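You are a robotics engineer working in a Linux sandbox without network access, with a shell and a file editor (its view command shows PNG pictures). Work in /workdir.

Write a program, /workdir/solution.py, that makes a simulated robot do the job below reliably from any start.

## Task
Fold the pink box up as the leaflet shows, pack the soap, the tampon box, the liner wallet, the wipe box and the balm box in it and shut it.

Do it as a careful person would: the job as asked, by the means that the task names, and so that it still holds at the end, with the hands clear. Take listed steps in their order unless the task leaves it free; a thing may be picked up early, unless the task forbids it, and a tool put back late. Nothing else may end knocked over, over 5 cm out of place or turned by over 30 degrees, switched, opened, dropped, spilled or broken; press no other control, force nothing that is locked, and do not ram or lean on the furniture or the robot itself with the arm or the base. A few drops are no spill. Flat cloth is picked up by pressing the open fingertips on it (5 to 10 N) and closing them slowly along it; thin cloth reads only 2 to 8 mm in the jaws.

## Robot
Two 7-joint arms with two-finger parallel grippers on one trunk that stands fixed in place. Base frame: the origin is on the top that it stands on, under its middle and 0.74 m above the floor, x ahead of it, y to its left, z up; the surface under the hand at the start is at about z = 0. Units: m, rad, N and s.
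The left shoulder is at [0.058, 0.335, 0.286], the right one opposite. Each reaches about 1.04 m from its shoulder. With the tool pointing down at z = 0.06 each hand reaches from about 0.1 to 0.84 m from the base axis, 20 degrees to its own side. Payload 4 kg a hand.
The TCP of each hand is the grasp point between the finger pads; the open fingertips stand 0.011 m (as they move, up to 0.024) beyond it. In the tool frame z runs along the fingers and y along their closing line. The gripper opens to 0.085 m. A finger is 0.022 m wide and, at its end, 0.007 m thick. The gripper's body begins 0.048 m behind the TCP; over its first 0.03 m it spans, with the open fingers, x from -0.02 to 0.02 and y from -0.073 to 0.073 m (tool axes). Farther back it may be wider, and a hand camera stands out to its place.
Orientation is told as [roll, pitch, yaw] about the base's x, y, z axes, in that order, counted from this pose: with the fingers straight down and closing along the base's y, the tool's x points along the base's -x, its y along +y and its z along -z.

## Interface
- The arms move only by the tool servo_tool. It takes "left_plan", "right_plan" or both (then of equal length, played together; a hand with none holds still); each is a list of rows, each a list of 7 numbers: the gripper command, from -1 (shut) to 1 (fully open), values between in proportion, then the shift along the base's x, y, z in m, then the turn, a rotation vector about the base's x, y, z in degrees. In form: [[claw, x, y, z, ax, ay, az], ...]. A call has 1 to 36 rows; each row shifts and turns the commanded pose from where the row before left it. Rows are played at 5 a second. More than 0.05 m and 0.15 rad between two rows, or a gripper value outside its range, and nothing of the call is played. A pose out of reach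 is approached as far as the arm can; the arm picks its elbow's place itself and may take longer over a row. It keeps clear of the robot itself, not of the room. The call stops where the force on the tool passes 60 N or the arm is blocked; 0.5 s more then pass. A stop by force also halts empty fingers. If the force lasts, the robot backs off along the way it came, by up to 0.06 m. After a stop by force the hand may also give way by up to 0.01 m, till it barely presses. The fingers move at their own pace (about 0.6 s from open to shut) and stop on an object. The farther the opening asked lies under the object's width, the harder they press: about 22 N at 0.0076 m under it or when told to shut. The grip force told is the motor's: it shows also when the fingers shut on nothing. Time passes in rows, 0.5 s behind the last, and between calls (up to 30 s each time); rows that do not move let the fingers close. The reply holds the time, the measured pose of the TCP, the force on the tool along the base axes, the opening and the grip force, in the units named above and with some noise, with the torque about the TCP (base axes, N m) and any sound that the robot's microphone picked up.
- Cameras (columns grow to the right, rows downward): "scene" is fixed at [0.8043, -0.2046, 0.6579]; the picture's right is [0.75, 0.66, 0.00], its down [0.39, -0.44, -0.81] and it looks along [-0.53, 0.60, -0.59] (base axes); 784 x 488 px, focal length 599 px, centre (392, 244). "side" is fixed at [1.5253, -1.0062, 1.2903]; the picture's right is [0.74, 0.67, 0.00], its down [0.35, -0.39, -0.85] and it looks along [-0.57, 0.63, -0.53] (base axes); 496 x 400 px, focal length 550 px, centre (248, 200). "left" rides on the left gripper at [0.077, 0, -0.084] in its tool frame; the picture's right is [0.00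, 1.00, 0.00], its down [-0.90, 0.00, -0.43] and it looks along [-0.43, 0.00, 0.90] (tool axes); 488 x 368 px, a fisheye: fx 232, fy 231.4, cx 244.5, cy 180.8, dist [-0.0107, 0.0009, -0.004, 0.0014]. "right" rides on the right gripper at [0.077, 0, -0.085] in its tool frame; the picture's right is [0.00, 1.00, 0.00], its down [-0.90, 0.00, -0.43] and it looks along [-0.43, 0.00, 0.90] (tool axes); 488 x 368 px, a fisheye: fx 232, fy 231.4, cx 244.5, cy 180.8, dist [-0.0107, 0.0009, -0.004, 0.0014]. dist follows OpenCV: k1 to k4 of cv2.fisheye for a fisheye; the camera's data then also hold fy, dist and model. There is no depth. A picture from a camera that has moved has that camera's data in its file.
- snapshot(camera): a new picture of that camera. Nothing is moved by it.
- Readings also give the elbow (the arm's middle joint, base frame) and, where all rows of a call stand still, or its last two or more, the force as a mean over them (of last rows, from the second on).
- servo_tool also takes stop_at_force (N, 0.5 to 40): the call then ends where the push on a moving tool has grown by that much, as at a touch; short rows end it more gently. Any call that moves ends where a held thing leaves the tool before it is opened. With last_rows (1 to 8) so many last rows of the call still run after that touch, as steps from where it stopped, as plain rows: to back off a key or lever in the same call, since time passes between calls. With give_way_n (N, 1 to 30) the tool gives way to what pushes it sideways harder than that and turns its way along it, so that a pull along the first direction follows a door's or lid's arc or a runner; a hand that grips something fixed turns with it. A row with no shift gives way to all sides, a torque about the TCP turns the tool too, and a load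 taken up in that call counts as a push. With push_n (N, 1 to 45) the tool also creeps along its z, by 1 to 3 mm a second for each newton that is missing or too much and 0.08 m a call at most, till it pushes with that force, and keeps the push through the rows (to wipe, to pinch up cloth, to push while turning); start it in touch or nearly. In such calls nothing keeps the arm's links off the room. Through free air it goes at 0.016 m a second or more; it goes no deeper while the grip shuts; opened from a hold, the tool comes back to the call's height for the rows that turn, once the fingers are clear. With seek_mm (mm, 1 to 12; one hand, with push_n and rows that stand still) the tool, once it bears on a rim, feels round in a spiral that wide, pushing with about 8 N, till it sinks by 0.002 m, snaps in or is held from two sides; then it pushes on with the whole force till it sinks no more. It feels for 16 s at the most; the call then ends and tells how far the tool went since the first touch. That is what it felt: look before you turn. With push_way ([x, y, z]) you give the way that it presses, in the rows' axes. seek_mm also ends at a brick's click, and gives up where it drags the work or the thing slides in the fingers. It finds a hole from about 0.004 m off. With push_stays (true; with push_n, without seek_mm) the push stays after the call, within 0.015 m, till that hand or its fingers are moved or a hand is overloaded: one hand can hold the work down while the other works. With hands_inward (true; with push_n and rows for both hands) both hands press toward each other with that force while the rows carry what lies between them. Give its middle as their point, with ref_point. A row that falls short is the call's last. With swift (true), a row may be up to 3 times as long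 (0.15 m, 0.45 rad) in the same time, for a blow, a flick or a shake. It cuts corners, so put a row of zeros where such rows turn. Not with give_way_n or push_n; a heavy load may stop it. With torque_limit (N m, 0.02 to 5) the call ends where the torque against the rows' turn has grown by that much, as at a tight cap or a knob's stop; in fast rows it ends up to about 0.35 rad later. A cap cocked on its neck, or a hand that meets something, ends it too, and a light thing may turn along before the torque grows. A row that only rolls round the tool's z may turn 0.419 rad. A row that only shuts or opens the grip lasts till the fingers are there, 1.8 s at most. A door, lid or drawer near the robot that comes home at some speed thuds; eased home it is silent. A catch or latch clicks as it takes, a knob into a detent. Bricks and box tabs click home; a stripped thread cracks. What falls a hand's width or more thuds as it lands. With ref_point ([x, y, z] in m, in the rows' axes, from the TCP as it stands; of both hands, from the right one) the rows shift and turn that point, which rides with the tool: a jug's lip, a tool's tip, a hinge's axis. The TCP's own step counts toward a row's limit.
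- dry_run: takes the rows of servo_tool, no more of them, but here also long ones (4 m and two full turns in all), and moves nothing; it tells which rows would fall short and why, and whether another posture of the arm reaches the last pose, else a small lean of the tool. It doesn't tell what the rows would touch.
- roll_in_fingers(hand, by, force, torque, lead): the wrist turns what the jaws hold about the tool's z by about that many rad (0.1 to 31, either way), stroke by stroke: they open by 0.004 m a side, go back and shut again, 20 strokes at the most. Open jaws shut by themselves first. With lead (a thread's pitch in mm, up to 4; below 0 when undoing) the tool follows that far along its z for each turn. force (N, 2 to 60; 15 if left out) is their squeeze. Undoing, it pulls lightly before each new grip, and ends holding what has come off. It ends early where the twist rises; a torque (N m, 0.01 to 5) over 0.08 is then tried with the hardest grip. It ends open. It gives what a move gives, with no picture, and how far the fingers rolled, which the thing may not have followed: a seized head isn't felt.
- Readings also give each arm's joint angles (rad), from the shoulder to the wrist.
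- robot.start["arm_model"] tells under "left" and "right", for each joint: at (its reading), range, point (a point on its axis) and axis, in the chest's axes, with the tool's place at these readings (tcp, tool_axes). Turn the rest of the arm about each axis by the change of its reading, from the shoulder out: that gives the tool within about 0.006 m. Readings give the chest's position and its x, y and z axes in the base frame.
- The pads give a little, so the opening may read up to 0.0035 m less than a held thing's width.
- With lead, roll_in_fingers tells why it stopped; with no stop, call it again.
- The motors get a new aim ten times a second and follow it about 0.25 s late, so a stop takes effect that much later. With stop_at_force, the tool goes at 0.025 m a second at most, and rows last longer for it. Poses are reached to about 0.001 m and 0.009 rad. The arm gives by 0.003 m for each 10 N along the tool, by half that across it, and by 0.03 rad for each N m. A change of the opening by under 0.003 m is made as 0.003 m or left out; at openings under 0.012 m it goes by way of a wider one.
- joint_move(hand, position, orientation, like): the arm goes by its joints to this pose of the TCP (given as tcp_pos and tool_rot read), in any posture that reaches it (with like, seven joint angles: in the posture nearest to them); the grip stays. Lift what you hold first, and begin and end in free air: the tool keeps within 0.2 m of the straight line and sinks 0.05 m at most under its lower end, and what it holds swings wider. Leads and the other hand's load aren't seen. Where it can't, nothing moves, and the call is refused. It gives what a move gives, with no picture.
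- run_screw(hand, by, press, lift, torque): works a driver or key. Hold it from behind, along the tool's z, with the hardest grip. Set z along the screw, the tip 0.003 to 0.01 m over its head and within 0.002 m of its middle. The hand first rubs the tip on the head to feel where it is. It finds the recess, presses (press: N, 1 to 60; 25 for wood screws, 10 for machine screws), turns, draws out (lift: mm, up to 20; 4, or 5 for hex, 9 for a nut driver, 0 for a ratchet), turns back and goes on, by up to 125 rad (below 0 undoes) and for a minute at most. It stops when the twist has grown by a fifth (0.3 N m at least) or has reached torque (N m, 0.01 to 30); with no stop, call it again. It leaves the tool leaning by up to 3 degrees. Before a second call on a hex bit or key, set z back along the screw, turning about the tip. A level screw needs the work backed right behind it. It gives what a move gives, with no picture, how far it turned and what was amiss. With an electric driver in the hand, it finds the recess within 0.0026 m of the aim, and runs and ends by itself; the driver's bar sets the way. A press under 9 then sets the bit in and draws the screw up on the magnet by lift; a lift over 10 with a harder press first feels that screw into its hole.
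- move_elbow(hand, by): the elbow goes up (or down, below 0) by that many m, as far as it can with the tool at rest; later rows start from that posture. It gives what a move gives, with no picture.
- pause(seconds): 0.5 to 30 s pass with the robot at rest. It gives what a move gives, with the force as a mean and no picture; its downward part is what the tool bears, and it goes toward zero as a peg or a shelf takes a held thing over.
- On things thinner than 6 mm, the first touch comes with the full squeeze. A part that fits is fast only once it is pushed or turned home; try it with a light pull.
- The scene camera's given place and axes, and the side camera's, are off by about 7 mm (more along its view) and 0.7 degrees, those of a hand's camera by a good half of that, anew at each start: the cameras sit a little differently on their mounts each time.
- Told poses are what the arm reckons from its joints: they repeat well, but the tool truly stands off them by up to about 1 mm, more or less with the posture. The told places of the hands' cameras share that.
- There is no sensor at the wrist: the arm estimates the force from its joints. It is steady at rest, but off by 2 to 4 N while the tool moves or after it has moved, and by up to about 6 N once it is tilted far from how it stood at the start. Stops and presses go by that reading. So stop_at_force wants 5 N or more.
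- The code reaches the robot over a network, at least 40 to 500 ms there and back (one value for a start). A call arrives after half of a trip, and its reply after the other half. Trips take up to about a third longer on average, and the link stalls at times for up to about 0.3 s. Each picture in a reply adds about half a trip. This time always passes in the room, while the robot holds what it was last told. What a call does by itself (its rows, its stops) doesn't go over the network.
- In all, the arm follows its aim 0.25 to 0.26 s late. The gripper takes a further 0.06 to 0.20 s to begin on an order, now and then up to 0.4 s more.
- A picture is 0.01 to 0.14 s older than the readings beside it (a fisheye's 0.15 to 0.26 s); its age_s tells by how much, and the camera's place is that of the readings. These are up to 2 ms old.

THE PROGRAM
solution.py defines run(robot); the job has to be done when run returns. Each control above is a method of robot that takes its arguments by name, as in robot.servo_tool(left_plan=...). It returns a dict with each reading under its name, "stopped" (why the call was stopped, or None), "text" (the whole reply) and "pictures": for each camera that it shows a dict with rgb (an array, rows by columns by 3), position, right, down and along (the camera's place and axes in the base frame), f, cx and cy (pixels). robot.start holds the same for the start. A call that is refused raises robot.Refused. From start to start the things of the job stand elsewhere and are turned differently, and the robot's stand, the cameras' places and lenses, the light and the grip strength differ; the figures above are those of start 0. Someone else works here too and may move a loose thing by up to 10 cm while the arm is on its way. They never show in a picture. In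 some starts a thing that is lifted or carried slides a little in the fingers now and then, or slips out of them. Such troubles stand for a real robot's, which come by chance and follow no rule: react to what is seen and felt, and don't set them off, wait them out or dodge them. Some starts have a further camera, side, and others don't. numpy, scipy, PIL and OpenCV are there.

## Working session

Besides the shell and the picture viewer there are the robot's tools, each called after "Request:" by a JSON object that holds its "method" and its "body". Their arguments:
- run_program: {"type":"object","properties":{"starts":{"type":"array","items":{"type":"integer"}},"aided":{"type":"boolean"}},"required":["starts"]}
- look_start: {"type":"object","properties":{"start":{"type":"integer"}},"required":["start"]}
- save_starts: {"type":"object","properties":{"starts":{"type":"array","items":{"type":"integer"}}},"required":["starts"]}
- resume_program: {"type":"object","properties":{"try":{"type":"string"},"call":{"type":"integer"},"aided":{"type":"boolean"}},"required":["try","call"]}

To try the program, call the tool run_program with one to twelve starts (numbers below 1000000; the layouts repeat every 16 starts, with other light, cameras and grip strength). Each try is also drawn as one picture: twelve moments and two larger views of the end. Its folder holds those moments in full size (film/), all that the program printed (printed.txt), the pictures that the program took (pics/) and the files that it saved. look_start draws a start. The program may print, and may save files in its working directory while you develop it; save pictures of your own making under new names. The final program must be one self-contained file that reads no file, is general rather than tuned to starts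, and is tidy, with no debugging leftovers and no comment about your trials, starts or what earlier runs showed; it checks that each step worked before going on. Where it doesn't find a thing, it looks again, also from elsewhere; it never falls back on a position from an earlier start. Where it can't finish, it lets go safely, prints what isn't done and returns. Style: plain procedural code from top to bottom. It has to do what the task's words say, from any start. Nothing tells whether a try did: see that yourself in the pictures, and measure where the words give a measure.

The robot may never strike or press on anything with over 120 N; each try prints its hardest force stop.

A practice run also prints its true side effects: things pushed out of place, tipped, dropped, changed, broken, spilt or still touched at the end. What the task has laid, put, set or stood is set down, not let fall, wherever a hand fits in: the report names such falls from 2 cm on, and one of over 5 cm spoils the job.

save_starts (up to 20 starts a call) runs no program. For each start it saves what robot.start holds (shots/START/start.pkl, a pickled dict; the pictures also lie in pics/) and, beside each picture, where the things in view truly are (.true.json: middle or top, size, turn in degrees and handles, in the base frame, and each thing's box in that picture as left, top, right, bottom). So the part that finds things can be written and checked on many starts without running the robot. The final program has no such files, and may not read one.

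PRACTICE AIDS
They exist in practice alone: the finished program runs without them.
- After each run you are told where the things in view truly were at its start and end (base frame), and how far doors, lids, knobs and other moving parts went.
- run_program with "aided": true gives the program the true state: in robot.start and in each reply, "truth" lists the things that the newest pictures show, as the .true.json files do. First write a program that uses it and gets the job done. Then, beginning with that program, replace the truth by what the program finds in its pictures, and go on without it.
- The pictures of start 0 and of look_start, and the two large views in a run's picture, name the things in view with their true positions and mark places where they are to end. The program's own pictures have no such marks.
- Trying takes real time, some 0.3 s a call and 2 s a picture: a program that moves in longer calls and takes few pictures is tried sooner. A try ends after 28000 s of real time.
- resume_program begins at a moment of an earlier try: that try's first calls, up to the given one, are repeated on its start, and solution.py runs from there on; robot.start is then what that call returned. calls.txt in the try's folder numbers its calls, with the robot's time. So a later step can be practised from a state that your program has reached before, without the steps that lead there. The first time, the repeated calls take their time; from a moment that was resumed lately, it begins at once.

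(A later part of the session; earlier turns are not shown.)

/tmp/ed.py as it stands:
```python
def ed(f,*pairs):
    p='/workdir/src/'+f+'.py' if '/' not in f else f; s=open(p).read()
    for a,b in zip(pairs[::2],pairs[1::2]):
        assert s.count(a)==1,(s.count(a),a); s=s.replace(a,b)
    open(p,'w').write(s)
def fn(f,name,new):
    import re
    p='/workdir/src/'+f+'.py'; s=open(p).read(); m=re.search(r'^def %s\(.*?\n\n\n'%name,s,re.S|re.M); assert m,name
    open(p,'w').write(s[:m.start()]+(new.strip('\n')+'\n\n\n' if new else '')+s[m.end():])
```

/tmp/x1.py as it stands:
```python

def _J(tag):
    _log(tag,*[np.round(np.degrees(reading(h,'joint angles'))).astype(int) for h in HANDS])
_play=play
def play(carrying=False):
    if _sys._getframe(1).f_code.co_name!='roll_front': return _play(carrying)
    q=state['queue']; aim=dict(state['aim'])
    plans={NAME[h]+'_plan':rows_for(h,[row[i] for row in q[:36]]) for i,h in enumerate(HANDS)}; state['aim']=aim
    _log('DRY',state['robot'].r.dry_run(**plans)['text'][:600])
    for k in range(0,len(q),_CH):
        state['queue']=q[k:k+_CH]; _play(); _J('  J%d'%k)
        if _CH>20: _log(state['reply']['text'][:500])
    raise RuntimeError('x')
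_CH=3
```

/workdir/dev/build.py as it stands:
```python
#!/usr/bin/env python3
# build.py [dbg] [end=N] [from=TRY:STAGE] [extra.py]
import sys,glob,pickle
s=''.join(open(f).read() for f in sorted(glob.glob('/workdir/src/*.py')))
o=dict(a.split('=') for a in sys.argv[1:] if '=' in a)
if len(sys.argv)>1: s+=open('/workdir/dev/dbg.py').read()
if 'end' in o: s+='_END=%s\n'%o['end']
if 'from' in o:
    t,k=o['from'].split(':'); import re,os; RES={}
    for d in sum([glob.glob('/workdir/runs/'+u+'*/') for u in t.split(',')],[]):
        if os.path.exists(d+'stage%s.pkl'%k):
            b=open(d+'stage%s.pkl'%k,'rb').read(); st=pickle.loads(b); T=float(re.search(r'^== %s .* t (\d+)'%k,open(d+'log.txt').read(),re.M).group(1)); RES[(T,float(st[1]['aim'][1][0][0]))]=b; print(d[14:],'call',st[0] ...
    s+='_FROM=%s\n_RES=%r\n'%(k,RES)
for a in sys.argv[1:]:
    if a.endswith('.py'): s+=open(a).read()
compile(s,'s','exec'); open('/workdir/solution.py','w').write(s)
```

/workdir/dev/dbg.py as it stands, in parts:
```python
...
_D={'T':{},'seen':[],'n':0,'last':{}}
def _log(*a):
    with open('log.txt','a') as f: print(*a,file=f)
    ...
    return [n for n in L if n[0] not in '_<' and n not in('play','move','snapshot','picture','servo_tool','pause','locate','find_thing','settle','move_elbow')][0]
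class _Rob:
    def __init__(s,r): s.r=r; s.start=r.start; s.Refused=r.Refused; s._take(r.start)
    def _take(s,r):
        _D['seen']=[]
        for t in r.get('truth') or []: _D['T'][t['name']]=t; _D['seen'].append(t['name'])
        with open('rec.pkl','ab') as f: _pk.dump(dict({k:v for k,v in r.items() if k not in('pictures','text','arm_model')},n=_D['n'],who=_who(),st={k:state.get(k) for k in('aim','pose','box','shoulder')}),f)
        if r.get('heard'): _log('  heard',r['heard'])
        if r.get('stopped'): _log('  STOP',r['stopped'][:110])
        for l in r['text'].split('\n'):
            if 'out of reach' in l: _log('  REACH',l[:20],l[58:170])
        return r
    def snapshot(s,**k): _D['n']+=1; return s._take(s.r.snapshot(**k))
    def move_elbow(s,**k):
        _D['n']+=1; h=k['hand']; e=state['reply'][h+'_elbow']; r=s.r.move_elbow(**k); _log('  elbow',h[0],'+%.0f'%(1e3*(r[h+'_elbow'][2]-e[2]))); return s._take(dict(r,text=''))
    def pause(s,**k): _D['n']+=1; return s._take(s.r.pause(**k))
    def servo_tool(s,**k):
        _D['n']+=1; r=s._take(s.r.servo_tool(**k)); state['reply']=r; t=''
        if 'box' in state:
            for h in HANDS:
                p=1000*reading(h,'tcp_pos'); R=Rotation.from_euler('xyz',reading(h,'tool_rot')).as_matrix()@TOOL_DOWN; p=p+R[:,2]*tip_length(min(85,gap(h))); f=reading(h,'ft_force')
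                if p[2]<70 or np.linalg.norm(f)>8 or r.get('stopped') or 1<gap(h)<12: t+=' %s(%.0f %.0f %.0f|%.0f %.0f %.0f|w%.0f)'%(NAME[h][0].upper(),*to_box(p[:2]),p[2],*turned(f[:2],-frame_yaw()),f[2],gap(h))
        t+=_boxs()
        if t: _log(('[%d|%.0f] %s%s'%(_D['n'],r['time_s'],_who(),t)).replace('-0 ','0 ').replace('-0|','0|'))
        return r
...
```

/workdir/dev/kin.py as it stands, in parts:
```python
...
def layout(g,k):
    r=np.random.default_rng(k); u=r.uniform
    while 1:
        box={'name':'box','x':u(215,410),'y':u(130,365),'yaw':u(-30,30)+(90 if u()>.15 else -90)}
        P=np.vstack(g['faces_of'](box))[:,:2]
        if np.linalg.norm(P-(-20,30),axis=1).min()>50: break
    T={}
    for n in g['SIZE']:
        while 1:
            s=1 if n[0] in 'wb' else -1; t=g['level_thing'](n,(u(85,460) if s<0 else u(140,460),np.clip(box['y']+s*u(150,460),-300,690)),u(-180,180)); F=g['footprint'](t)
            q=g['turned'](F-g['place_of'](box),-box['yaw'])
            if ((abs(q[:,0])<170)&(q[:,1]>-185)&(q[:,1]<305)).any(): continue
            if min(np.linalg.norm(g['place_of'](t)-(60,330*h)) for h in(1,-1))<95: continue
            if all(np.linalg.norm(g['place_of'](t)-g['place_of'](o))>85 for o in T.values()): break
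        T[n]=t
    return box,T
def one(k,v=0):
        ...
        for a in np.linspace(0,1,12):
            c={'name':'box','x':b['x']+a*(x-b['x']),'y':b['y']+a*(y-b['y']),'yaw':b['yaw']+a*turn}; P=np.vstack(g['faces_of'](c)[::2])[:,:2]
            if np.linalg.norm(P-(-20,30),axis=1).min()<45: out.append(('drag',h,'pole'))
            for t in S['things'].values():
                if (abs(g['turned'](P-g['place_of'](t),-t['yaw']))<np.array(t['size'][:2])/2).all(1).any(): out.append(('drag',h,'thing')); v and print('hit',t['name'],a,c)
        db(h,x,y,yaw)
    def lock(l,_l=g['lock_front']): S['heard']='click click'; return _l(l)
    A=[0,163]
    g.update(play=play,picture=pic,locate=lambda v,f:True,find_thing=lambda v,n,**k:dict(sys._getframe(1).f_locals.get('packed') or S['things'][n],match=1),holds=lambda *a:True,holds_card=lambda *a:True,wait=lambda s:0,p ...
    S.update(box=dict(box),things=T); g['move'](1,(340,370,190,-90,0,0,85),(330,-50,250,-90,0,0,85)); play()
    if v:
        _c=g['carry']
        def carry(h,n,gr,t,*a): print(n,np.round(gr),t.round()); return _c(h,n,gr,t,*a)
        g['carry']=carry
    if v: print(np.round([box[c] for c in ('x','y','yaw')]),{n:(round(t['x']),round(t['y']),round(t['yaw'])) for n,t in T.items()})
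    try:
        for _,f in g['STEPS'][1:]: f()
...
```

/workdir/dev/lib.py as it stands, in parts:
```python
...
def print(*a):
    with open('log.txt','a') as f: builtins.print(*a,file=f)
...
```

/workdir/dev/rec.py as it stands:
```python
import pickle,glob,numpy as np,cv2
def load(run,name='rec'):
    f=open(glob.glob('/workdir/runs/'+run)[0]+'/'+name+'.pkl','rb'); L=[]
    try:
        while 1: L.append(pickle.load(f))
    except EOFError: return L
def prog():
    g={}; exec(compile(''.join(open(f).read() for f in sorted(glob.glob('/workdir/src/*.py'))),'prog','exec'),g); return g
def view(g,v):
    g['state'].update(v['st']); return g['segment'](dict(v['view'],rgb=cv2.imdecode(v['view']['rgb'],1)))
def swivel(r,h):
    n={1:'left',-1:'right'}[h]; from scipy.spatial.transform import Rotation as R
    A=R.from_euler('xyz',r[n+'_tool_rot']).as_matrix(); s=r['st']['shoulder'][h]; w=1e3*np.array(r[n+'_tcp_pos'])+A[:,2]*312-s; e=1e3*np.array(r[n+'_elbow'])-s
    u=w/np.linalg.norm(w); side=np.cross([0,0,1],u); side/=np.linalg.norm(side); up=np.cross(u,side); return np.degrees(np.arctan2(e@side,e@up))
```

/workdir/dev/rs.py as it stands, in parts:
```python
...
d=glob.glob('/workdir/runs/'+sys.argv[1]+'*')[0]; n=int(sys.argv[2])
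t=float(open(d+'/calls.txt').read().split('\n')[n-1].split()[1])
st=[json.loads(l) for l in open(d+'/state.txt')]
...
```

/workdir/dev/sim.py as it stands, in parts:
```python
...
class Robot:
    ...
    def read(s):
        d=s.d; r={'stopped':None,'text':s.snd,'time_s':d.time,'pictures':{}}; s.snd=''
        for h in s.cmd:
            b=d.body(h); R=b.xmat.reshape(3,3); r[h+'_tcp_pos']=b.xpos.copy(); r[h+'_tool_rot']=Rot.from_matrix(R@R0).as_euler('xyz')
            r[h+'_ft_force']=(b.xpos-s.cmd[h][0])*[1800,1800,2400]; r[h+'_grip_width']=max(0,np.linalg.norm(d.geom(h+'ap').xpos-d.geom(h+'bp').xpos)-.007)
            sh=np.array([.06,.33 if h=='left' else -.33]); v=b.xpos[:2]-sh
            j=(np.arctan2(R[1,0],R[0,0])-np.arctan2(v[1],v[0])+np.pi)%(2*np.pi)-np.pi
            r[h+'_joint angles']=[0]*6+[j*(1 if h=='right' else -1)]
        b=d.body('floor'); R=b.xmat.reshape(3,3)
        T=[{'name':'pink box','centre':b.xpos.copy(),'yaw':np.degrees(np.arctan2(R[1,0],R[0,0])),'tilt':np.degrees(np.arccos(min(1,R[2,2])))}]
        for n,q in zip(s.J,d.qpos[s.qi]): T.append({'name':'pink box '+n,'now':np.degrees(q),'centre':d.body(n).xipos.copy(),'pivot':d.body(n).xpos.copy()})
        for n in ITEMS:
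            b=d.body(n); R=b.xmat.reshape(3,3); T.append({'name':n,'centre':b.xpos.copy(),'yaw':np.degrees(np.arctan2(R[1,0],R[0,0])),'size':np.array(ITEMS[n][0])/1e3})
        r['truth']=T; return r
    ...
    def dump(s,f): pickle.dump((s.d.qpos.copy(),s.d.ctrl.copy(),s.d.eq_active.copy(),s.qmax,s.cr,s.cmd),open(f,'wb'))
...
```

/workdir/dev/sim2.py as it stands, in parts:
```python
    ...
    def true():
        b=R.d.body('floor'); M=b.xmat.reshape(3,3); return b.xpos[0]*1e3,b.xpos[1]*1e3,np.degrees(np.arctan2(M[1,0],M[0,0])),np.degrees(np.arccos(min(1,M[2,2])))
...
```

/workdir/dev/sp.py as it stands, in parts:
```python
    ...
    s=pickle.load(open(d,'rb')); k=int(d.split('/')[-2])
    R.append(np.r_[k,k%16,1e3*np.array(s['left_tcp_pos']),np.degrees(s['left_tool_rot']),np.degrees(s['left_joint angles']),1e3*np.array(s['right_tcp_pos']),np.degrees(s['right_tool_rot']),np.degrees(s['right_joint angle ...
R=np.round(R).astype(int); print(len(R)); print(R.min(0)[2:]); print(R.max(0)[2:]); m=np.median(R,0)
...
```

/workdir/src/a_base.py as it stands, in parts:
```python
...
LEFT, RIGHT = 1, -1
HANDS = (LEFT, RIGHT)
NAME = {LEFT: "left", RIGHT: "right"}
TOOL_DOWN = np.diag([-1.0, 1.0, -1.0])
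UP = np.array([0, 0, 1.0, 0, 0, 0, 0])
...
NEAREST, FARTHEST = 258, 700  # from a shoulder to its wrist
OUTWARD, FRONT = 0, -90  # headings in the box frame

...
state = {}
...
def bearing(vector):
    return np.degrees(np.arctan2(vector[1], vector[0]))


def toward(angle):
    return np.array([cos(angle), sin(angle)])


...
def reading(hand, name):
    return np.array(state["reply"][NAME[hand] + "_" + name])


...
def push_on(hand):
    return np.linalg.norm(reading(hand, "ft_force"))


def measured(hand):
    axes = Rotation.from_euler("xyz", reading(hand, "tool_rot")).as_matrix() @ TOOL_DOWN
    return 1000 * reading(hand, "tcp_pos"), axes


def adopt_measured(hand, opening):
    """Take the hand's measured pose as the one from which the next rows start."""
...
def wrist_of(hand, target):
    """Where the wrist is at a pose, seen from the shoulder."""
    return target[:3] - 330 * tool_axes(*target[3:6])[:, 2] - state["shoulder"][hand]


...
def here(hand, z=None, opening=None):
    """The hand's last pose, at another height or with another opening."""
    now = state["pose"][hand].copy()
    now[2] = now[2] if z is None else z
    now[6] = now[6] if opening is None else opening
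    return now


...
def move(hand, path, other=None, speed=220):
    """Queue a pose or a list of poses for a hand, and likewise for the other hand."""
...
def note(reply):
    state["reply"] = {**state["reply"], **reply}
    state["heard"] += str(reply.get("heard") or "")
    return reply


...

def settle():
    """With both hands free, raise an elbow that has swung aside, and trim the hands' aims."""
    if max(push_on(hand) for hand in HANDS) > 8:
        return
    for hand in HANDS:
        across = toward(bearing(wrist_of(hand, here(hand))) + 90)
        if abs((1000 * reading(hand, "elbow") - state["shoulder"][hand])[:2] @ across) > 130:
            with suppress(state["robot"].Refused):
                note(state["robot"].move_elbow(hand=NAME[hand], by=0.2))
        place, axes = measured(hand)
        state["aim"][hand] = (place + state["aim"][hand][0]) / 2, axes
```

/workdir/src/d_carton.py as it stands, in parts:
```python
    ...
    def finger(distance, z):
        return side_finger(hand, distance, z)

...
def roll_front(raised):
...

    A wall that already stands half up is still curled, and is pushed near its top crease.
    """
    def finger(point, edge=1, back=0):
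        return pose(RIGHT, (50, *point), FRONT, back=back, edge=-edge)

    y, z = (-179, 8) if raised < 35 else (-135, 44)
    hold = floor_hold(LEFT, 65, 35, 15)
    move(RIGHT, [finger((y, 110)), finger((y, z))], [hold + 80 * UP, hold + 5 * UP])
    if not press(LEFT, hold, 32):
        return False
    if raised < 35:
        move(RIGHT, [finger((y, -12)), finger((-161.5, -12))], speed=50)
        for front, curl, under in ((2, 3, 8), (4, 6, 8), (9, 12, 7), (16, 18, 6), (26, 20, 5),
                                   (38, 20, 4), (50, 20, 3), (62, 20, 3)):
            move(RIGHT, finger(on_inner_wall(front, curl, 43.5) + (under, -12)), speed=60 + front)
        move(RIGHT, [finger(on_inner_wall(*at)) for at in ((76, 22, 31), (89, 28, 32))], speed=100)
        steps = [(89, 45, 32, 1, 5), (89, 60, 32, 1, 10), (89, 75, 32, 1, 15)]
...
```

Request:
{"method": "resume_program", "body": {"try": "041_start309", "call": 65, "aided": true}}

```text
start 309: the program ran to its end; ended at 218 s after 18 calls; force stops 0; side effects: none; picture: runs/043_start309/film.png
truly, at the start (base frame, m): pink box middle [0.318, 0.282, 0.002], turned 63.0 degrees; soap middle [0.229, -0.133, 0.011], turned -156.0 degrees; pink box inside top [0.317, 0.283, 0.003], turned 63.0 degrees; tampon box middle [0.428, -0.027, 0.013], turned -32.0 degrees; liner wallet middle [0.271, -0.018, 0.009], turned -164.0 degrees; wipe box middle [0.46, 0.575, 0.01], turned -140.0 degrees; balm box middle [0.365, 0.564, 0.011], turned 37.0 degrees; pink box right side middle [0.38, 0.401, 0.002], turned to 0.0 degrees (shut 90.0, open 0.0); pink box right front ear middle [0.468, 0.356, 0.002], turned to -0.0 degrees (shut 90.0, open 0.0); pink box right back ear middle [0.294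, 0.445, 0.002], turned to 0.0 degrees (shut 90.0, open 0.0); pink box left front ear middle [0.346, 0.117, 0.002], turned to -0.0 degrees (shut 90.0, open 0.0); pink box left side middle [0.257, 0.163, 0.002], turned to 0.0 degrees (shut 90.0, open 0.0); pink box front wall middle [0.405, 0.238, 0.002], turned to -0.0 degrees (shut 90.0, open 0.0); pink box wall top middle [0.428, 0.226, 0.002], turned to -0.0 degrees (shut 90.0, open 0.0); pink box right lid wing middle [0.205, 0.48, 0.002], turned to 0.0 degrees (shut 90.0, open 0.0); pink box inner wall middle [0.45, 0.214, 0.002], turned to 0.0 degrees (shut 90.0, open 0.0)
truly, at the end (base frame, m): pink box middle [0.397, 0.001, 0.002], turned 93.0 degrees; soap middle [0.366, -0.325, 0.011], turned 90.0 degrees; pink box inside top [0.395, 0.001, 0.003], turned 93.0 degrees; tampon box middle [0.41, -0.251, 0.013], turned -180.0 degrees; liner wallet middle [0.316, -0.25, 0.009], turned 90.0 degrees; wipe box middle [0.46, 0.575, 0.01], turned -140.0 degrees; balm box middle [0.365, 0.564, 0.011], turned 37.0 degrees; pink box inner wall middle [0.481, 0.005, 0.058], turned to 30.2 degrees (shut 90.0, open 0.0); pink box right back ear middle [0.32, 0.086, 0.026], turned to 85.1 degrees (shut 90.0, open 0.0); pink box right side middle [0.392, 0.114, 0.024], turned to 86.2 degrees (shut 90.0, open 0.0); pink box left front ear middle [0.473, -0.08, 0.026], turned to 86.1 degrees (shut 90.0, open 0.0); pink box left side middle [0.402, -0.111, 0.024], turned to 86.2 degrees (shut 90.0, open 0.0); pink box wall top middle [0.498, 0.006, 0.04], turned to 55.8 degrees (shut 90.0, open 0.0); pink box front wall middle [0.485, 0.005, 0.019], turned to 50.7 degrees (shut 90.0, open 0.0); pink box left back ear middle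 [0.329, -0.089, 0.026], turned to 86.1 degrees (shut 90.0, open 0.0); pink box right front ear middle [0.466, 0.089, 0.026], turned to 84.9 degrees (shut 90.0, open 0.0)
truly, parts that move: pink box right side turns from 90 (shut) to 0 (open) degrees: 0 at the start, 0 to 143.6 on the way, 86.2 at the end; pink box right front ear turns from 90 (shut) to 0 (open) degrees: -0 at the start, -17.1 to 115.5 on the way, 84.9 at the end; pink box right back ear turns from 90 (shut) to 0 (open) degrees: 0 at the start, -17.5 to 85.2 on the way, 85.1 at the end; pink box left front ear turns from 90 (shut) to 0 (open) degrees: -0 at the start, -17.4 to 118.9 on the way, 86.1 at the end; pink box left side turns from 90 (shut) to 0 (open) degrees: 0 at the start, 0 to 143.7 on the way, 86.2 at the end; pink box front wall turns from 90 (shut) to 0 (open) degrees: -0 at the start, -0 to 91 on the way, 50.7 at the end; pink box wall top turns from 90 (shut) to 0 (open) degrees: -0 at the start, -0 to 98.3 on the way, 55.8 at the end; pink box right lid wing turns from 90 (shut) to 0 (open) degrees: 0 at the start, 0 to 0.1 on the way, 0.1 at the end
Stopped: x.
Not done: folding the front wall, folding the back wall and the flap, folding the wings, packing the things, shutting the lid.
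```

```bash
cd /workdir && grep -v "^\[" runs/043_start309/log.txt | cut -c1-700; sed -i 's/_CH=3/_CH=36/' /tmp/x1.py; python3 dev/build.py dbg from=041_start309:4 /tmp/x1.py
```

```text
== 4 fold_front call 66 t 192 cpu 1
DRY every row is in reach
  J0 [ 39  36  10 127 -62  20 -62] [ 15  58 -28  76  30  53 -49]
  J3 [ 39  36   9 127 -62  20 -62] [ 14  56 -28  78  30  53 -50]
  J6 [ 39  36   9 127 -62  20 -62] [ 14  53 -29  78  28  55 -49]
  J9 [ 39  36   9 127 -62  20 -62] [ 14  49 -30  81  27  56 -50]
  J12 [ 39  36   9 127 -62  20 -62] [ 15  43 -32  91  26  54 -55]
  J15 [ 39  36   9 127 -62  20 -62] [ 17  39 -30  98  27  48 -59]
  J18 [ 39  36   9 127 -62  20 -62] [ 24  35 -24 107  35  38 -71]
  J21 [ 39  36   9 127 -62  20 -62] [ 40  32  -9 117  51  25 -92]
  J24 [ 39  36   9 127 -62  20 -62] [  70   36   24  125   72    9 -122]
  J27 [ 39  36   9 127 -62  20 -62] [  90   47   51  128   76   -9 -133]
  J30 [ 39  36   9 127 -62  20 -62] [  61   39   14  124   77   10 -125]
  J33 [ 39  36   9 127 -62  20 -62] [ 26  42 -24 112  48  30 -85]
  J36 [ 39  36   9 127 -62  20 -62] [ 18  46 -31 105  40  38 -74]
FAIL RuntimeError('x')
041_start309/ call 65; 
```

```bash
cd /workdir && cat > dev/ik.py <<'E'
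import sys; sys.path.insert(0,'/workdir/dev')
from rec import *
from scipy.spatial.transform import Rotation as Rot
ST=pickle.load(open('/workdir/shots/0/start.pkl','rb')); NM={1:'left',-1:'right'}
AM={h:{k:np.array(v,float) for k,v in ST['arm_model'][n].items()} for h,n in NM.items()}; CH=np.array(ST['chest position'])
def fk(h,q):
    m=AM[h]; R=np.eye(3); t=np.zeros(3); P=[];A=[]
    for p,a,d in zip(m['point'],m['axis'],q-m['at']):
        P.append(R@p+t); A.append(R@a); r=cv2.Rodrigues(a*d)[0]; t=t+R@(p-r@p); R=R@r
    x=R@m['tcp']+t; P=np.array(P); A=np.array(A)
    return x+CH,R@m['tool_axes'].T,np.vstack([np.cross(A,x-P).T,A.T]),P+CH
def ik(h,q,x,R,W=np.ones(7),lam=1e-3,n=4,ref=None,k=0):
    for i in range(n):
        a,B,J,_=fk(h,q); e=np.r_[x-a,cv2.Rodrigues(R@B.T)[0].ravel()]; Jw=J*W
        Ji=(Jw*W).T@np.linalg.inv(Jw@Jw.T+lam**2*np.eye(6)); d=Ji@e
        if k and i==0: z=k*(ref-q); d+=z-Ji@(J@z)
        q=q+d
    return q
def follow(h,q,q1,N=12,**k):
    a,A,*_=fk(h,q); b,B,*_=fk(h,q1); w=cv2.Rodrigues(B@A.T)[0]
    for s in np.linspace(0,1,N+1)[1:]: q=ik(h,q,a+s*(b-a),cv2.Rodrigues(w*s)[0]@A,**k)
    return q
def swiv(h,q):
    P=fk(h,q)[3]; w=P[5]-P[1]; e=P[3]-P[1]; u=w/np.linalg.norm(w); side=np.cross([0,0,1],u); side/=np.linalg.norm(side); return np.degrees(np.arctan2(e@side,e@np.cross(u,side)))
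if __name__=='__main__':
    Q=[np.array(r['right_joint angles']) for r in load('043_start309') if r['who'] in('roll_front','press')]
    q=Q[1]
    for a,b in zip(Q[1:],Q[2:]):
        p=follow(-1,a,b); q=follow(-1,q,b); print(np.round(np.degrees(b)).astype(int),'sw %.1f step %.1f chain %.1f'%(swiv(-1,b),swiv(-1,p),swiv(-1,q)))
E
python3 dev/ik.py
```

```text
[ 15  58 -28  76  30  53 -49] sw -24.4 step -23.4 chain -23.4
[ 14  56 -28  78  30  53 -50] sw -23.8 step -24.0 chain -23.0
[ 14  53 -29  78  28  55 -49] sw -23.6 step -23.8 chain -23.0
[ 14  49 -30  81  27  56 -50] sw -23.1 step -23.3 chain -22.7
[ 15  43 -32  91  26  54 -55] sw -22.2 step -21.7 chain -21.3
[ 17  39 -30  98  27  48 -59] sw -19.9 step -20.1 chain -19.2
[ 24  35 -24 107  35  38 -71] sw -14.6 step -14.7 chain -14.1
[ 40  32  -9 117  51  25 -92] sw -5.4 step -5.6 chain -5.1
[  70   36   24  125   72    9 -122] sw 13.2 step 9.0 chain 9.8
[  90   47   51  128   76   -9 -133] sw 34.4 step 32.7 chain 13.3
[  61   39   14  124   77   10 -125] sw 8.0 step 30.1 chain 9.0
[ 26  42 -24 112  48  30 -85] sw -16.6 step -15.0 chain -14.8
[ 18  46 -31 105  40  38 -74] sw -23.1 step -23.2 chain -21.3
```

```bash
cd /workdir && cat > dev/kin2.py <<'E'
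# kinematic mock with a min-norm IK like the robot's: postures along the whole job
import sys,json; sys.path.insert(0,'/workdir/dev')
from ik import *
from kin import layout
from collections import Counter,defaultdict
LIM=np.array(ST['arm_model']['left']['range'])
def real(g,k):
    s=pickle.load(open('/workdir/shots/%d/start.pkl'%k,'rb')); T={}
    for f in glob.glob('/workdir/shots/%d/pics/*.true.json'%(k%16))+glob.glob('/workdir/shots/%d/pics/*.true.json'%(k%16+16)):
        j=json.load(open(f)); T.update({t['name']:t for t in (j if isinstance(j,list) else j['things'])})
    b=T['pink box']; return s,{'name':'box','x':1e3*b['centre'][0],'y':1e3*b['centre'][1],'yaw':b['yaw']},{n:g['level_thing'](n,1e3*np.array(T[n]['centre'][:2]),T[n]['yaw']+90*(n[0]=='t')) for n in g['SIZE']}
def one(k,v=0,hook=None):
    g=prog(); S=g['state']; rng=np.random.default_rng(k); tr=[]
    if k<1000: st,box,T=real(g,k)
    else: st=ST; box,T=layout(g,k)
    Q={h:np.array(st[NM[h]+'_joint angles']) for h in NM}
    def rep():
        r={'stopped':None,'text':''}
        for h,n in NM.items():
            x,A,_,P=fk(h,Q[h]); r.update({n+'_tcp_pos':x,n+'_tool_rot':Rot.from_matrix(A@g['TOOL_DOWN']).as_euler('xyz'),n+'_joint angles':Q[h],n+'_elbow':P[3],n+'_ft_force':[0,0,0]})
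        return r
    def who():
        f=sys._getframe(2); L=[]
        while f: L.append(f.f_code.co_name); f=f.f_back
        return [n for n in L if n[0]!='<' and n not in('play','one','press','pic','settle')][0]
    class R:
        start=st; Refused=KeyError
        def move_elbow(hand,by):
            h=1 if hand=='left' else -1; q=Q[h]; x,A,*_=fk(h,q)
            for _ in range(200):
                s=swiv(h,q)
                if abs(s)<7: break
                z=np.linalg.svd(fk(h,q)[2])[2][-1]*.03; p=min((ik(h,q+z*a,x,A,n=1) for a in(1,-1)),key=lambda p:abs(swiv(h,p)))
                if (p<LIM[:,0]).any() or (p>LIM[:,1]).any(): break
                q=p
            Q[h]=q; return rep()
        def joint_move(hand,position,orientation,like):
            h=1 if hand=='left' else -1; Q[h]=ik(h,np.array(like),np.array(position),Rot.from_euler('xyz',orientation).as_matrix()@g['TOOL_DOWN'],n=30,lam=.05); tr.append(('JOINT',h,np.degrees(Q[h]),0)); return rep()
    def play(carrying=False):
        q,S['queue']=S['queue'],[]; w=who()
        for r in q:
            for h,p in zip((1,-1),r):
                x,B=g['tcp_of'](p); a,A=S['aim'][h]; S['aim'][h]=x,B; d=cv2.Rodrigues(B@A.T)[0]
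                if abs(x-a).max()+abs(d).max()*300<.01: continue
                for s in(.5,1): Q[h]=ik(h,Q[h],(a+s*(x-a))/1e3,cv2.Rodrigues(d*s)[0]@A,n=2)
                tr.append((w,h,np.degrees(Q[h]),swiv(h,Q[h])))
        g['note'](rep()); return True
    def pic(h): play(); g['settle'](); return {}
    def lock(l,_l=g['lock_front']): S['heard']='click click'; return _l(l)
    def loc(v,f):
        for c,a in(('x',1.5),('y',1.5),('yaw',.4)): S['box'][c]+=rng.normal()*a
        return True
    A=[0,163]; lr=g['lid_rise']
    def rise(): lr(); S['box']['lid']=3; return A.pop()
    g.update(play=play,picture=pic,snapshot=pic,locate=loc,find_thing=lambda v,n,**k:dict(sys._getframe(1).f_locals.get('packed') or S['things'][n],match=1),holds=lambda *a:True,holds_card=lambda *a:True,wait=lambda s:0,press=lambda h,t,f:(g['move'](h,t),play())[1],lock_front=lock,lid_rise=rise,things_show=lambda v:0,best_of=lambda v,b,_:b,fit=lambda v,b,_:dict(b,match=1))
    g['wake_up'](R)
    if hook: hook(g)
    try:
        g['survey'](); S.update(box=dict(box),things=T)
        for _,f in g['STEPS'][1:]: f()
    except RuntimeError as e: tr.append(('FAIL '+str(e),0,np.zeros(7),0))
    return tr
def table(K,o):
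    D=defaultdict(list)
    for k,tr in zip(K,o):
        for w,h,q,s in tr: D[w,h].append(np.r_[q,s,k])
    for (w,h),v in D.items():
        v=np.array(v); f=lambda i:'%4.0f..%4.0f'%(v[:,i].min(),v[:,i].max()); bad=(abs(v[:,4])>80)|(v[:,5]<2)|(abs(v[:,[0,2,6]])>170).any(1)|(v[:,1]<1)|(abs(v[:,7])>50)
        if bad.any() or len(K)==1: print('%-16s%2d j1 %s j2 %s j3 %s j5 %s j6 %s j7 %s sw %s'%(w,h,f(0),f(1),f(2),f(4),f(5),f(6),f(7)),len(set(v[bad,8])),sorted(set(v[bad,8].astype(int).tolist()))[:3])
if __name__=='__main__':
    from multiprocessing import Pool
    K=list(eval(sys.argv[1]))
    with Pool(2) as pl: o=pl.map(one,K,1)
    pickle.dump(dict(zip(K,o)),open('/tmp/kin2.pkl','wb')); table(K,o)
E
time python3 dev/kin2.py "[5]"; python3 - <<'E'
import pickle,numpy as np
tr=pickle.load(open('/tmp/kin2.pkl','rb'))[5]
for w,h,q,s in [t for t in tr if t[0]=='roll_front' and t[1]==-1][-22::2]: print(q.round(),round(s))
E
```

```text
survey           1 j1  -17..  -9 j2    4..  26 j3   -2..  35 j5  -15..   0 j6   52..  76 j7 -127..  98 sw  -17..   0 0 []
survey          -1 j1   54..  98 j2   25..  39 j3    3..  74 j5  -27..  -1 j6   71..  78 j7 -107.. 121 sw    1..  32 0 []
approach        -1 j1  -16..  65 j2   12..  37 j3  -26..  40 j5  -39..  14 j6   19..  65 j7 -148..  15 sw  -11..  18 0 []
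pick_up         -1 j1  -14..  62 j2   19..  44 j3  -19..   9 j5  -10..  23 j6    8..  44 j7 -122..  15 sw   -9..   4 0 []
carry           -1 j1  -13..  61 j2   20..  39 j3  -19..  35 j5  -38..  19 j6   17..  47 j7 -152..  10 sw  -11..  18 0 []
put_down        -1 j1   17..  49 j2   29..  43 j3  -17..  32 j5  -48..  17 j6   14..  45 j7 -154.. -53 sw  -11..  17 0 []
clear_work_area -1 j1   32..  83 j2   12..  32 j3   19..  52 j5  -49.. -11 j6   13..  61 j7 -117.. -57 sw    9..  15 0 []
look             1 j1  -13..  96 j2    5..  45 j3   -1..  52 j5  -62..   0 j6   19..  63 j7 -127..  92 sw  -28..   0 0 []
look            -1 j1  -15..  92 j2   12..  58 j3  -40..  51 j5  -35..  14 j6    9..  85 j7 -152.. -20 sw  -21..  31 0 []
fold_side        1 j1   -8..  56 j2   18..  37 j3    6..  31 j5  -36.. -10 j6   22..  55 j7 -124.. -22 sw  -10..  -2 0 []
fold_side       -1 j1   11..  96 j2   16..  56 j3  -12..  46 j5  -43..  -0 j6   19..  79 j7 -156..-107 sw   -9..  33 0 []
bring_box        1 j1   -8..   2 j2   17..  18 j3   32..  34 j5  -13.. -12 j6   50..  50 j7  -53.. -41 sw  -11.. -10 0 []
bring_box       -1 j1   -5..  87 j2   34..  53 j3  -31..  35 j5  -31..   3 j6    3..  76 j7 -123.. -22 sw  -20..  28 0 []
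fold_sides       1 j1   38..  57 j2   25..  36 j3   15..  20 j5  -18.. -11 j6   29..  55 j7 -123..-100 sw   -9..  -8 0 []
fold_sides      -1 j1   10..  33 j2   16..  36 j3   -6..  -4 j5    2..   6 j6   28..  45 j7 -130..-107 sw   -3..  -2 0 []
sweep_ears       1 j1   33..  68 j2   18..  48 j3   -4..  32 j5  -54.. -12 j6    3..  55 j7 -124.. -69 sw  -17..   3 0 []
sweep_ears      -1 j1   10..  61 j2   14..  46 j3  -16..  12 j5  -12..   1 j6    2..  48 j7 -139..-105 sw  -11..   6 0 []
roll_front       1 j1   35..  47 j2   15..  36 j3    5..  37 j5  -61.. -14 j6   18..  48 j7  -88.. -62 sw  -10..  -2 0 []
roll_front      -1 j1   20..  85 j2   30..  56 j3  -21..  43 j5   -1..  48 j6   -3..  65 j7 -126.. -39 sw  -16..  28 1 [5]
pinch_front      1 j1   40..  48 j2   27..  43 j3   12..  26 j5  -53.. -35 j6   24..  42 j7  -90.. -70 sw  -15..  -6 0 []
pinch_front     -1 j1   10..  23 j2   35..  43 j3  -33.. -24 j5   22..  28 j6   36..  37 j7  -64.. -56 sw  -20.. -17 0 []
lock_front       1 j1   42..  49 j2   34..  42 j3   22..  28 j5  -42.. -34 j6   35..  44 j7  -92.. -81 sw  -16.. -13 0 []
lock_front      -1 j1   10..  19 j2   34..  38 j3  -34.. -13 j5   -6..  21 j6   30..  36 j7 -114.. -55 sw  -20..  -8 0 []
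fold_back        1 j1   25..  77 j2   26..  78 j3   15..  41 j5  -53.. -25 j6  -37.. 108 j7 -111.. -84 sw  -18..  -7 1 [5]
fold_back       -1 j1    9..  64 j2    0..  34 j3  -32..  -8 j5    1..  29 j6   16..  82 j7 -193..-108 sw  -16..  -0 1 [5]
look_at_wing     1 j1   81..  92 j2   19..  30 j3   47..  57 j5  -36.. -21 j6   27..  56 j7 -111.. -95 sw  -26.. -18 0 []
fold_wing        1 j1   64..  91 j2   19..  38 j3   21..  57 j5  -71.. -22 j6   15..  54 j7 -110.. -67 sw  -24.. -10 0 []
fold_wing       -1 j1   15..  64 j2   16..  37 j3  -33.. -14 j5    4..  29 j6   14..  50 j7 -193..-141 sw  -14..  -9 1 [5]
fold_wings       1 j1   75..  96 j2   19..  32 j3   21..  57 j5  -71.. -22 j6   15..  54 j7 -111.. -78 sw  -23.. -10 0 []
look_at_wing    -1 j1   22..  63 j2   16..  33 j3  -32.. -15 j5    4..  28 j6   18..  52 j7 -192..-147 sw  -14..  -9 1 [5]
centre_box       1 j1   51..  73 j2   34..  46 j3   35..  49 j5  -52.. -32 j6   45..  61 j7 -102.. -74 sw  -27.. -24 0 []
approach         1 j1  -29..  83 j2   13..  38 j3   11..  58 j5  -27..  -6 j6   38..  59 j7 -132..  15 sw  -26..  -4 0 []
pack            -1 j1   29..  48 j2   29..  44 j3  -18..  -8 j5    7..  17 j6   30..  58 j7 -153..-139 sw  -12..  -6 0 []
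pick_up          1 j1  -32.. -11 j2   28..  46 j3    8..  33 j5  -32..  -9 j6   26..  47 j7    9..  20 sw  -20..  -4 0 []
carry            1 j1  -30..  87 j2   25..  42 j3   10..  52 j5  -40.. -10 j6   26..  54 j7 -106..  17 sw  -33..  -5 0 []
put_down         1 j1   56..  86 j2   34..  48 j3   27..  51 j5  -48.. -25 j6   35..  53 j7 -105.. -99 sw  -33.. -16 0 []
pack             1 j1   57..  86 j2   31..  49 j3   26..  53 j5  -48.. -21 j6   35..  66 j7 -114.. -99 sw  -36.. -16 0 []
lid_rise         1 j1   20..  66 j2   15..  52 j3   15..  42 j5  -52.. -11 j6   42..  73 j7 -110.. -27 sw  -18..  -8 0 []
lid_rise        -1 j1  -44..  48 j2   13..  39 j3  -65..  -8 j5  -33..  84 j6   26..  58 j7 -145.. -63 sw  -34..  -3 1 [5]
swing_lid        1 j1   24..  44 j2   21..  56 j3    8..  30 j5  -48.. -16 j6   43..  84 j7  -53.. -16 sw  -16..  -5 0 []
swing_lid       -1 j1  -23..  60 j2  -12..  41 j3  -79.. -22 j5  -32..  78 j6   31..  69 j7 -143.. -65 sw  -34..  15 1 [5]
press_lid        1 j1   38..  45 j2   45..  54 j3   12..  14 j5  -18.. -16 j6   61..  77 j7  -25.. -22 sw  -10..  -8 0 []
press_lid       -1 j1   43..  47 j2   36..  43 j3  -36.. -33 j5   82..  91 j6   54..  57 j7 -150..-139 sw  -23.. -22 1 [5]
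[ 24.  38. -18.  94.  14.  50. -48.] -12
[ 26.  36. -16.  99.  16.  45. -51.] -11
[ 31.  34. -13. 105.  20.  38. -58.] -8
[ 38.  32.  -7. 111.  25.  31. -66.] -5
[ 52.  32.   6. 118.  36.  20. -81.] 2
[ 68.  35.  23. 123.  44.  11. -94.] 12
[  85.   42.   42.  127.   45.   -1. -102.] 26
[  85.   44.   43.  127.   45.   -3. -103.] 28
[  82.   44.   39.  127.   45.   -2. -102.] 25
[ 58.  38.  13. 121.  47.  11. -95.] 7
[ 33.  40. -13. 112.  36.  26. -76.] -9
real	0m5.677s
user	0m4.716s
sys	0m0.180s
```

```bash
cd /workdir && python3 - <<'E'
import re
s=open('dev/ik.py').read()
s=s.replace("""        q=q+d
""","""        lo=LIM[:,0].copy(); lo[1]=.07 if q[1]>.05 else lo[1]; c=np.clip(q+d,lo,LIM[:,1]); hit=abs(c-q-d)>1e-9
        if hit.any():
            d0=(c-q)*hit; Jw=J*~hit; d=d0+Jw.T@np.linalg.solve(Jw@Jw.T+1e-4*np.eye(6),e-J@d0)
        q=np.clip(q+d,lo,LIM[:,1])
""").replace("def fk","LIM=AM[1]['range']\ndef fk")
open('dev/ik.py','w').write(s)
s=open('dev/kin2.py').read()
s=s.replace("bad=(abs(v[:,4])>80)|(v[:,5]<2)|(abs(v[:,[0,2,6]])>170).any(1)|(v[:,1]<1)|(abs(v[:,7])>50)","bad=(abs(v[:,4])>100)|(abs(v[:,5])<15)&(abs(v[:,4])>55)|(abs(v[:,[0,2,6]])>174).any(1)|(v[:,1]<1)|(abs(v[:,7])>50)|(w[0]<'a')")
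s=s.replace("len(set(v[bad,8]))","'sing%3.0f'%abs(v[:,4]*(abs(v[:,5])<15)).max(),len(set(v[bad,8]))")
open('dev/kin2.py','w').write(s)
E
time python3 dev/kin2.py "[*range(32),426,458,490]"
```

```text
look            -1 j1  -28..  99 j2   10..  85 j3  -61.. 136 j5  -44.. 129 j6 -117..  99 j7 -175.. 121 sw  -43.. 116 sing 47 2 [13, 29]
fold_side       -1 j1  -14..  96 j2   16..  62 j3  -39..  58 j5  -54..  24 j6   18..  81 j7 -175.. -99 sw  -21..  44 sing  0 2 [1, 17]
roll_front      -1 j1    8..  93 j2   30..  63 j3  -46..  56 j5  -15.. 124 j6  -48..  72 j7 -170.. -26 sw  -37..  39 sing105 11 [4, 8, 9]
pinch_front     -1 j1    0..  72 j2   32..  52 j3  -50..  56 j5    0.. 127 j6  -53..  45 j7 -172.. -35 sw  -33..  39 sing  0 2 [13, 29]
lock_front      -1 j1   -0..  97 j2   31.. 106 j3  -51.. 137 j5  -28.. 127 j6 -117..  42 j7 -175.. -35 sw  -33.. 136 sing  0 2 [13, 29]
fold_back       -1 j1  -12.. 121 j2    4.. 126 j3  -75.. 175 j5  -55.. 171 j6 -117..  82 j7 -175..-101 sw  -32.. 171 sing 11 35 [0, 1, 2]
fold_wing        1 j1   26..  94 j2   14..  38 j3  -17..  60 j5  -72..   8 j6    5..  55 j7 -157.. -66 sw  -25..   9 sing 64 10 [1, 5, 7]
fold_wing       -1 j1   30..  87 j2   13..  35 j3  -12..  40 j5  -50..  11 j6   14..  51 j7 -175.. -80 sw   -8..  15 sing 11 33 [0, 1, 2]
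fold_wings       1 j1   37..  98 j2   13..  33 j3  -14..  59 j5  -73..   8 j6    5..  55 j7 -157.. -77 sw  -25..   5 sing 65 11 [1, 5, 7]
look_at_wing    -1 j1   36..  99 j2   13..  33 j3  -11..  42 j5  -33..  10 j6   16..  54 j7 -175..-105 sw   -5..  18 sing  0 33 [0, 1, 2]
lid_rise        -1 j1  -45.. 128 j2   12..  64 j3  -65.. 105 j5  -73..  87 j6   25..  76 j7 -146..   2 sw  -34..  68 sing  0 2 [13, 29]
swing_lid       -1 j1  -97.. 151 j2    4..  62 j3 -149.. 128 j5  -73..  81 j6   26..  87 j7 -143..   0 sw  -34..  67 sing  0 2 [13, 29]
press_lid       -1 j1   41.. 121 j2   35..  66 j3  -36..  85 j5  -83..  95 j6   26..  57 j7 -150..  11 sw  -23..  66 sing  0 2 [13, 29]
real	1m34.337s
user	2m47.611s
sys	0m0.393s
```

```bash
cd /workdir && cat dev/ed.py && python3 - <<'E'
import sys; sys.path.insert(0,'dev')
from ed import *
fn('a_base.py','settle','''def untwist(hand):
    """Take an arm up into free air, change it to the usual posture there, and come back."""
    back = here(hand)
    move(hand, here(hand, z=300))
    play()
    with suppress(state["robot"].Refused):
        note(state["robot"].joint_move(hand=NAME[hand], position=[0.42, 0.4 * hand, 0.3],
                                       orientation=[0, 0, np.pi], like=USUAL_POSTURE))
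    for h in HANDS:
        adopt_measured(h, here(h)[6])
    move(hand, [back + (300 - back[2]) * UP, back])
    play()


def settle():
    """With both hands free, mend the arms' postures and trim the hands' aims.

    With its elbow swung aside, an arm may flip its wrist when the hand leans.
    """
    play()
    if max(push_on(hand) for hand in HANDS) > 8:
        return
    for hand in HANDS:
        joints = np.degrees(reading(hand, "joint angles"))
        if joints[1] < 0 or abs(joints[4]) > 110 or joints[5] < -45:
            untwist(hand)
        across = toward(bearing(wrist_of(hand, here(hand))) + 90)
        if abs((1000 * reading(hand, "elbow") - state["shoulder"][hand])[:2] @ across) > 60:
            with suppress(state["robot"].Refused):
                note(state["robot"].move_elbow(hand=NAME[hand], by=0.2))
        place, axes = measured(hand)
        state["aim"][hand] = (place + state["aim"][hand][0]) / 2, axes
''')
ed('a_base.py','OUTWARD, FRONT =','USUAL_POSTURE = [-0.2, 0.2, 0, 1.6, 0, 1.3, 0.2]  # joint angles in rad, with the elbow up\nOUTWARD, FRONT =')
ed('b_vision.py','    play()\n    settle()\n','    settle()\n')
ed('d_carton.py','''    move(RIGHT, [finger((y, 110)), finger((y, z))], [hold + 80 * UP, hold + 5 * UP])
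''','''    move(RIGHT, finger((y, 110)), hold + 80 * UP)
    settle()
    move(RIGHT, finger((y, z)), hold + 5 * UP)
''')
s=open('dev/dbg.py').read()
s=s.replace("    def pause(s","    def joint_move(s,**k):\n        _D['n']+=1; J=lambda r:np.round(np.degrees(r[k['hand']+'_joint angles'])); _log('  JOINT',J(state['reply']))\n        try: r=s.r.joint_move(**k)\n        except s.Refused as e: _log('  refused',e); raise\n        _log('   ->',J(r),r['time_s']); return s._take(r)\n    def pause(s")
s=s.replace("'+%.0f'%(1e3*(r[h+'_elbow'][2]-e[2]))","'+%.0f'%(1e3*(r[h+'_elbow'][2]-e[2])),'%.1fs'%(r['time_s']-state['reply']['time_s'])")
open('dev/dbg.py','w').write(s)
E
python3 - <<'E'
import sys,glob; sys.path.insert(0,'/workdir/dev')
from rec import *
o=[]
for d in sorted(glob.glob('/workdir/runs/039*'))[:6]:
    L=[r for r in load(d.split('/')[-1]) if 'time_s' in r]
    C=open(d+'/calls.txt').read().split('\n'); E={int(c.split()[0]) for c in C if 'elbow' in c}
    for a,b in zip(L[1:],L[2:]):
        if b['n'] in E:
            h=max((1,-1),key=lambda h:abs(swivel(a,h)-swivel(b,h))); n={1:'left',-1:'right'}[h]; o.append('%.0f>%.0f %.1fs d%.1f'%(swivel(a,h),swivel(b,h),b['time_s']-a['time_s'],1e3*np.linalg.norm(np.subtract(a[n+'_tcp_pos'],b[n+'_tcp_pos']))))
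print(o)
E
python3 dev/kin2.py "[*range(32),426,458,490]"
```

```text
def ed(f,*pairs):
    p='/workdir/src/'+f+'.py' if '/' not in f else f; s=open(p).read()
    for a,b in zip(pairs[::2],pairs[1::2]):
        assert s.count(a)==1,(s.count(a),a); s=s.replace(a,b)
    open(p,'w').write(s)
def fn(f,name,new):
    import re
    p='/workdir/src/'+f+'.py'; s=open(p).read(); m=re.search(r'^def %s\(.*?\n\n\n'%name,s,re.S|re.M); assert m,name
    open(p,'w').write(s[:m.start()]+(new.strip('\n')+'\n\n\n' if new else '')+s[m.end():])
['30>5 2.2s d0.8', '32>11 2.1s d0.4', '31>15 2.1s d0.4', '32>15 1.9s d0.2', '-29>-15 1.8s d0.6', '32>17 2.3s d0.5', '30>11 2.0s d0.3', '-35>-6 2.3s d0.6']
look            -1 j1  -28..  99 j2   10..  85 j3  -61.. 136 j5  -44.. 129 j6 -117..  99 j7 -175.. 121 sw  -43.. 116 sing 47 2 [13, 29]
fold_side       -1 j1  -14..  96 j2   16..  62 j3  -39..  58 j5  -54..  24 j6   18..  81 j7 -175.. -99 sw  -21..  44 sing  0 2 [1, 17]
roll_front      -1 j1    8..  93 j2   30..  63 j3  -46..  56 j5  -15.. 124 j6  -48..  72 j7 -170.. -26 sw  -37..  39 sing105 11 [4, 8, 9]
pinch_front     -1 j1    0..  72 j2   32..  52 j3  -50..  56 j5    0.. 127 j6  -53..  45 j7 -172.. -35 sw  -33..  39 sing  0 2 [13, 29]
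lock_front      -1 j1   -0..  97 j2   31.. 106 j3  -51.. 137 j5  -28.. 127 j6 -117..  42 j7 -175.. -35 sw  -33.. 136 sing  0 2 [13, 29]
fold_back       -1 j1  -12.. 121 j2    4.. 126 j3  -75.. 175 j5  -55.. 171 j6 -117..  82 j7 -175..-101 sw  -32.. 171 sing 11 35 [0, 1, 2]
fold_wing        1 j1   26..  94 j2   14..  38 j3  -17..  60 j5  -72..   8 j6    5..  55 j7 -157.. -66 sw  -25..   9 sing 64 10 [1, 5, 7]
fold_wing       -1 j1   30..  87 j2   13..  35 j3  -12..  40 j5  -50..  11 j6   14..  51 j7 -175.. -80 sw   -8..  15 sing 11 33 [0, 1, 2]
fold_wings       1 j1   37..  98 j2   13..  33 j3  -14..  59 j5  -73..   8 j6    5..  55 j7 -157.. -77 sw  -25..   5 sing 65 11 [1, 5, 7]
look_at_wing    -1 j1   36..  99 j2   13..  33 j3  -11..  42 j5  -33..  10 j6   16..  54 j7 -175..-105 sw   -5..  18 sing  0 33 [0, 1, 2]
lid_rise        -1 j1  -45.. 128 j2   12..  64 j3  -65.. 105 j5  -73..  87 j6   25..  76 j7 -146..   2 sw  -34..  68 sing  0 2 [13, 29]
swing_lid       -1 j1  -97.. 151 j2    4..  62 j3 -149.. 128 j5  -73..  81 j6   26..  87 j7 -143..   0 sw  -34..  67 sing  0 2 [13, 29]
press_lid       -1 j1   41.. 121 j2   35..  66 j3  -36..  85 j5  -83..  95 j6   26..  57 j7 -150..  11 sw  -23..  66 sing  0 2 [13, 29]Traceback (most recent call last):
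  File "<stdin>", line 3, in <module>
  File "/workdir/dev/ed.py", line 8, in fn
    p='/workdir/src/'+f+'.py'; s=open(p).read(); m=re.search(r'^def %s\(.*?\n\n\n'%name,s,re.S|re.M); assert m,name
                                 ~~~~^^^
FileNotFoundError: [Errno 2] No such file or directory: '/workdir/src/a_base.py.py'
```

```bash
cd /workdir && python3 - <<'E'
import sys; sys.path.insert(0,'dev')
from ed import *
fn('a_base','settle','''def untwist(hand):
    """Take an arm up into free air, change it to the usual posture there, and come back."""
    back = here(hand)
    move(hand, here(hand, z=300))
    play()
    with suppress(state["robot"].Refused):
        note(state["robot"].joint_move(hand=NAME[hand], position=[0.42, 0.4 * hand, 0.3],
                                       orientation=[0, 0, np.pi], like=USUAL_POSTURE))
    for h in HANDS:
        adopt_measured(h, here(h)[6])
    move(hand, [back + (300 - back[2]) * UP, back])
    play()


def settle():
    """With both hands free, mend the arms' postures and trim the hands' aims.

    With its elbow swung aside, an arm may flip its wrist when the hand leans.
    """
    play()
    if max(push_on(hand) for hand in HANDS) > 8:
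        return
    for hand in HANDS:
        joints = np.degrees(reading(hand, "joint angles"))
        if joints[1] < 0 or abs(joints[4]) > 110 or joints[5] < -45:
            untwist(hand)
        across = toward(bearing(wrist_of(hand, here(hand))) + 90)
        if abs((1000 * reading(hand, "elbow") - state["shoulder"][hand])[:2] @ across) > 60:
            with suppress(state["robot"].Refused):
                note(state["robot"].move_elbow(hand=NAME[hand], by=0.2))
        place, axes = measured(hand)
        state["aim"][hand] = (place + state["aim"][hand][0]) / 2, axes
''')
ed('a_base','OUTWARD, FRONT =','USUAL_POSTURE = [-0.2, 0.2, 0, 1.6, 0, 1.3, 0.2]  # joint angles in rad, with the elbow up\nOUTWARD, FRONT =')
ed('b_vision','    play()\n    settle()\n','    settle()\n')
ed('d_carton','''    move(RIGHT, [finger((y, 110)), finger((y, z))], [hold + 80 * UP, hold + 5 * UP])
''','''    move(RIGHT, finger((y, 110)), hold + 80 * UP)
    settle()
    move(RIGHT, finger((y, z)), hold + 5 * UP)
''')
s=open('dev/dbg.py').read()
s=s.replace("    def pause(s","    def joint_move(s,**k):\n        _D['n']+=1; J=lambda r:np.round(np.degrees(r[k['hand']+'_joint angles'])); _log('  JOINT',J(state['reply']))\n        try: r=s.r.joint_move(**k)\n        except s.Refused as e: _log('  refused',e); raise\n        _log('   ->',J(r),r['time_s']); return s._take(r)\n    def pause(s")
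s=s.replace("'+%.0f'%(1e3*(r[h+'_elbow'][2]-e[2]))","'%.0f>%.0f'%(_sw(state['reply'],h),_sw(r,h)),'%.1fs'%(r['time_s']-state['reply']['time_s']),r['text'][:_ET]")
s=s.replace("class _Rob:","""_ET=0
def _sw(r,n):
    A=Rotation.from_euler('xyz',r[n+'_tool_rot']).as_matrix(); s=state['shoulder'][1 if n=='left' else -1]; w=1e3*np.array(r[n+'_tcp_pos'])+A[:,2]*312-s; e=1e3*np.array(r[n+'_elbow'])-s
    u=w/np.linalg.norm(w); side=np.cross([0,0,1],u); side/=np.linalg.norm(side); return np.degrees(np.arctan2(e@side,e@np.cross(u,side)))
class _Rob:""")
open('dev/dbg.py','w').write(s)
s=open('/tmp/x1.py').read().replace('_CH=36','_CH=3\n_ET=200').replace("    raise RuntimeError('x')","""    rise(110); _play()
    for h in HANDS: untwist(h); _J('after')
    raise RuntimeError('x')""")
open('/tmp/x1.py','w').write(s)
E
python3 dev/build.py dbg from=041_start309:4 /tmp/x1.py
```

```text
041_start309/ call 65; 
```

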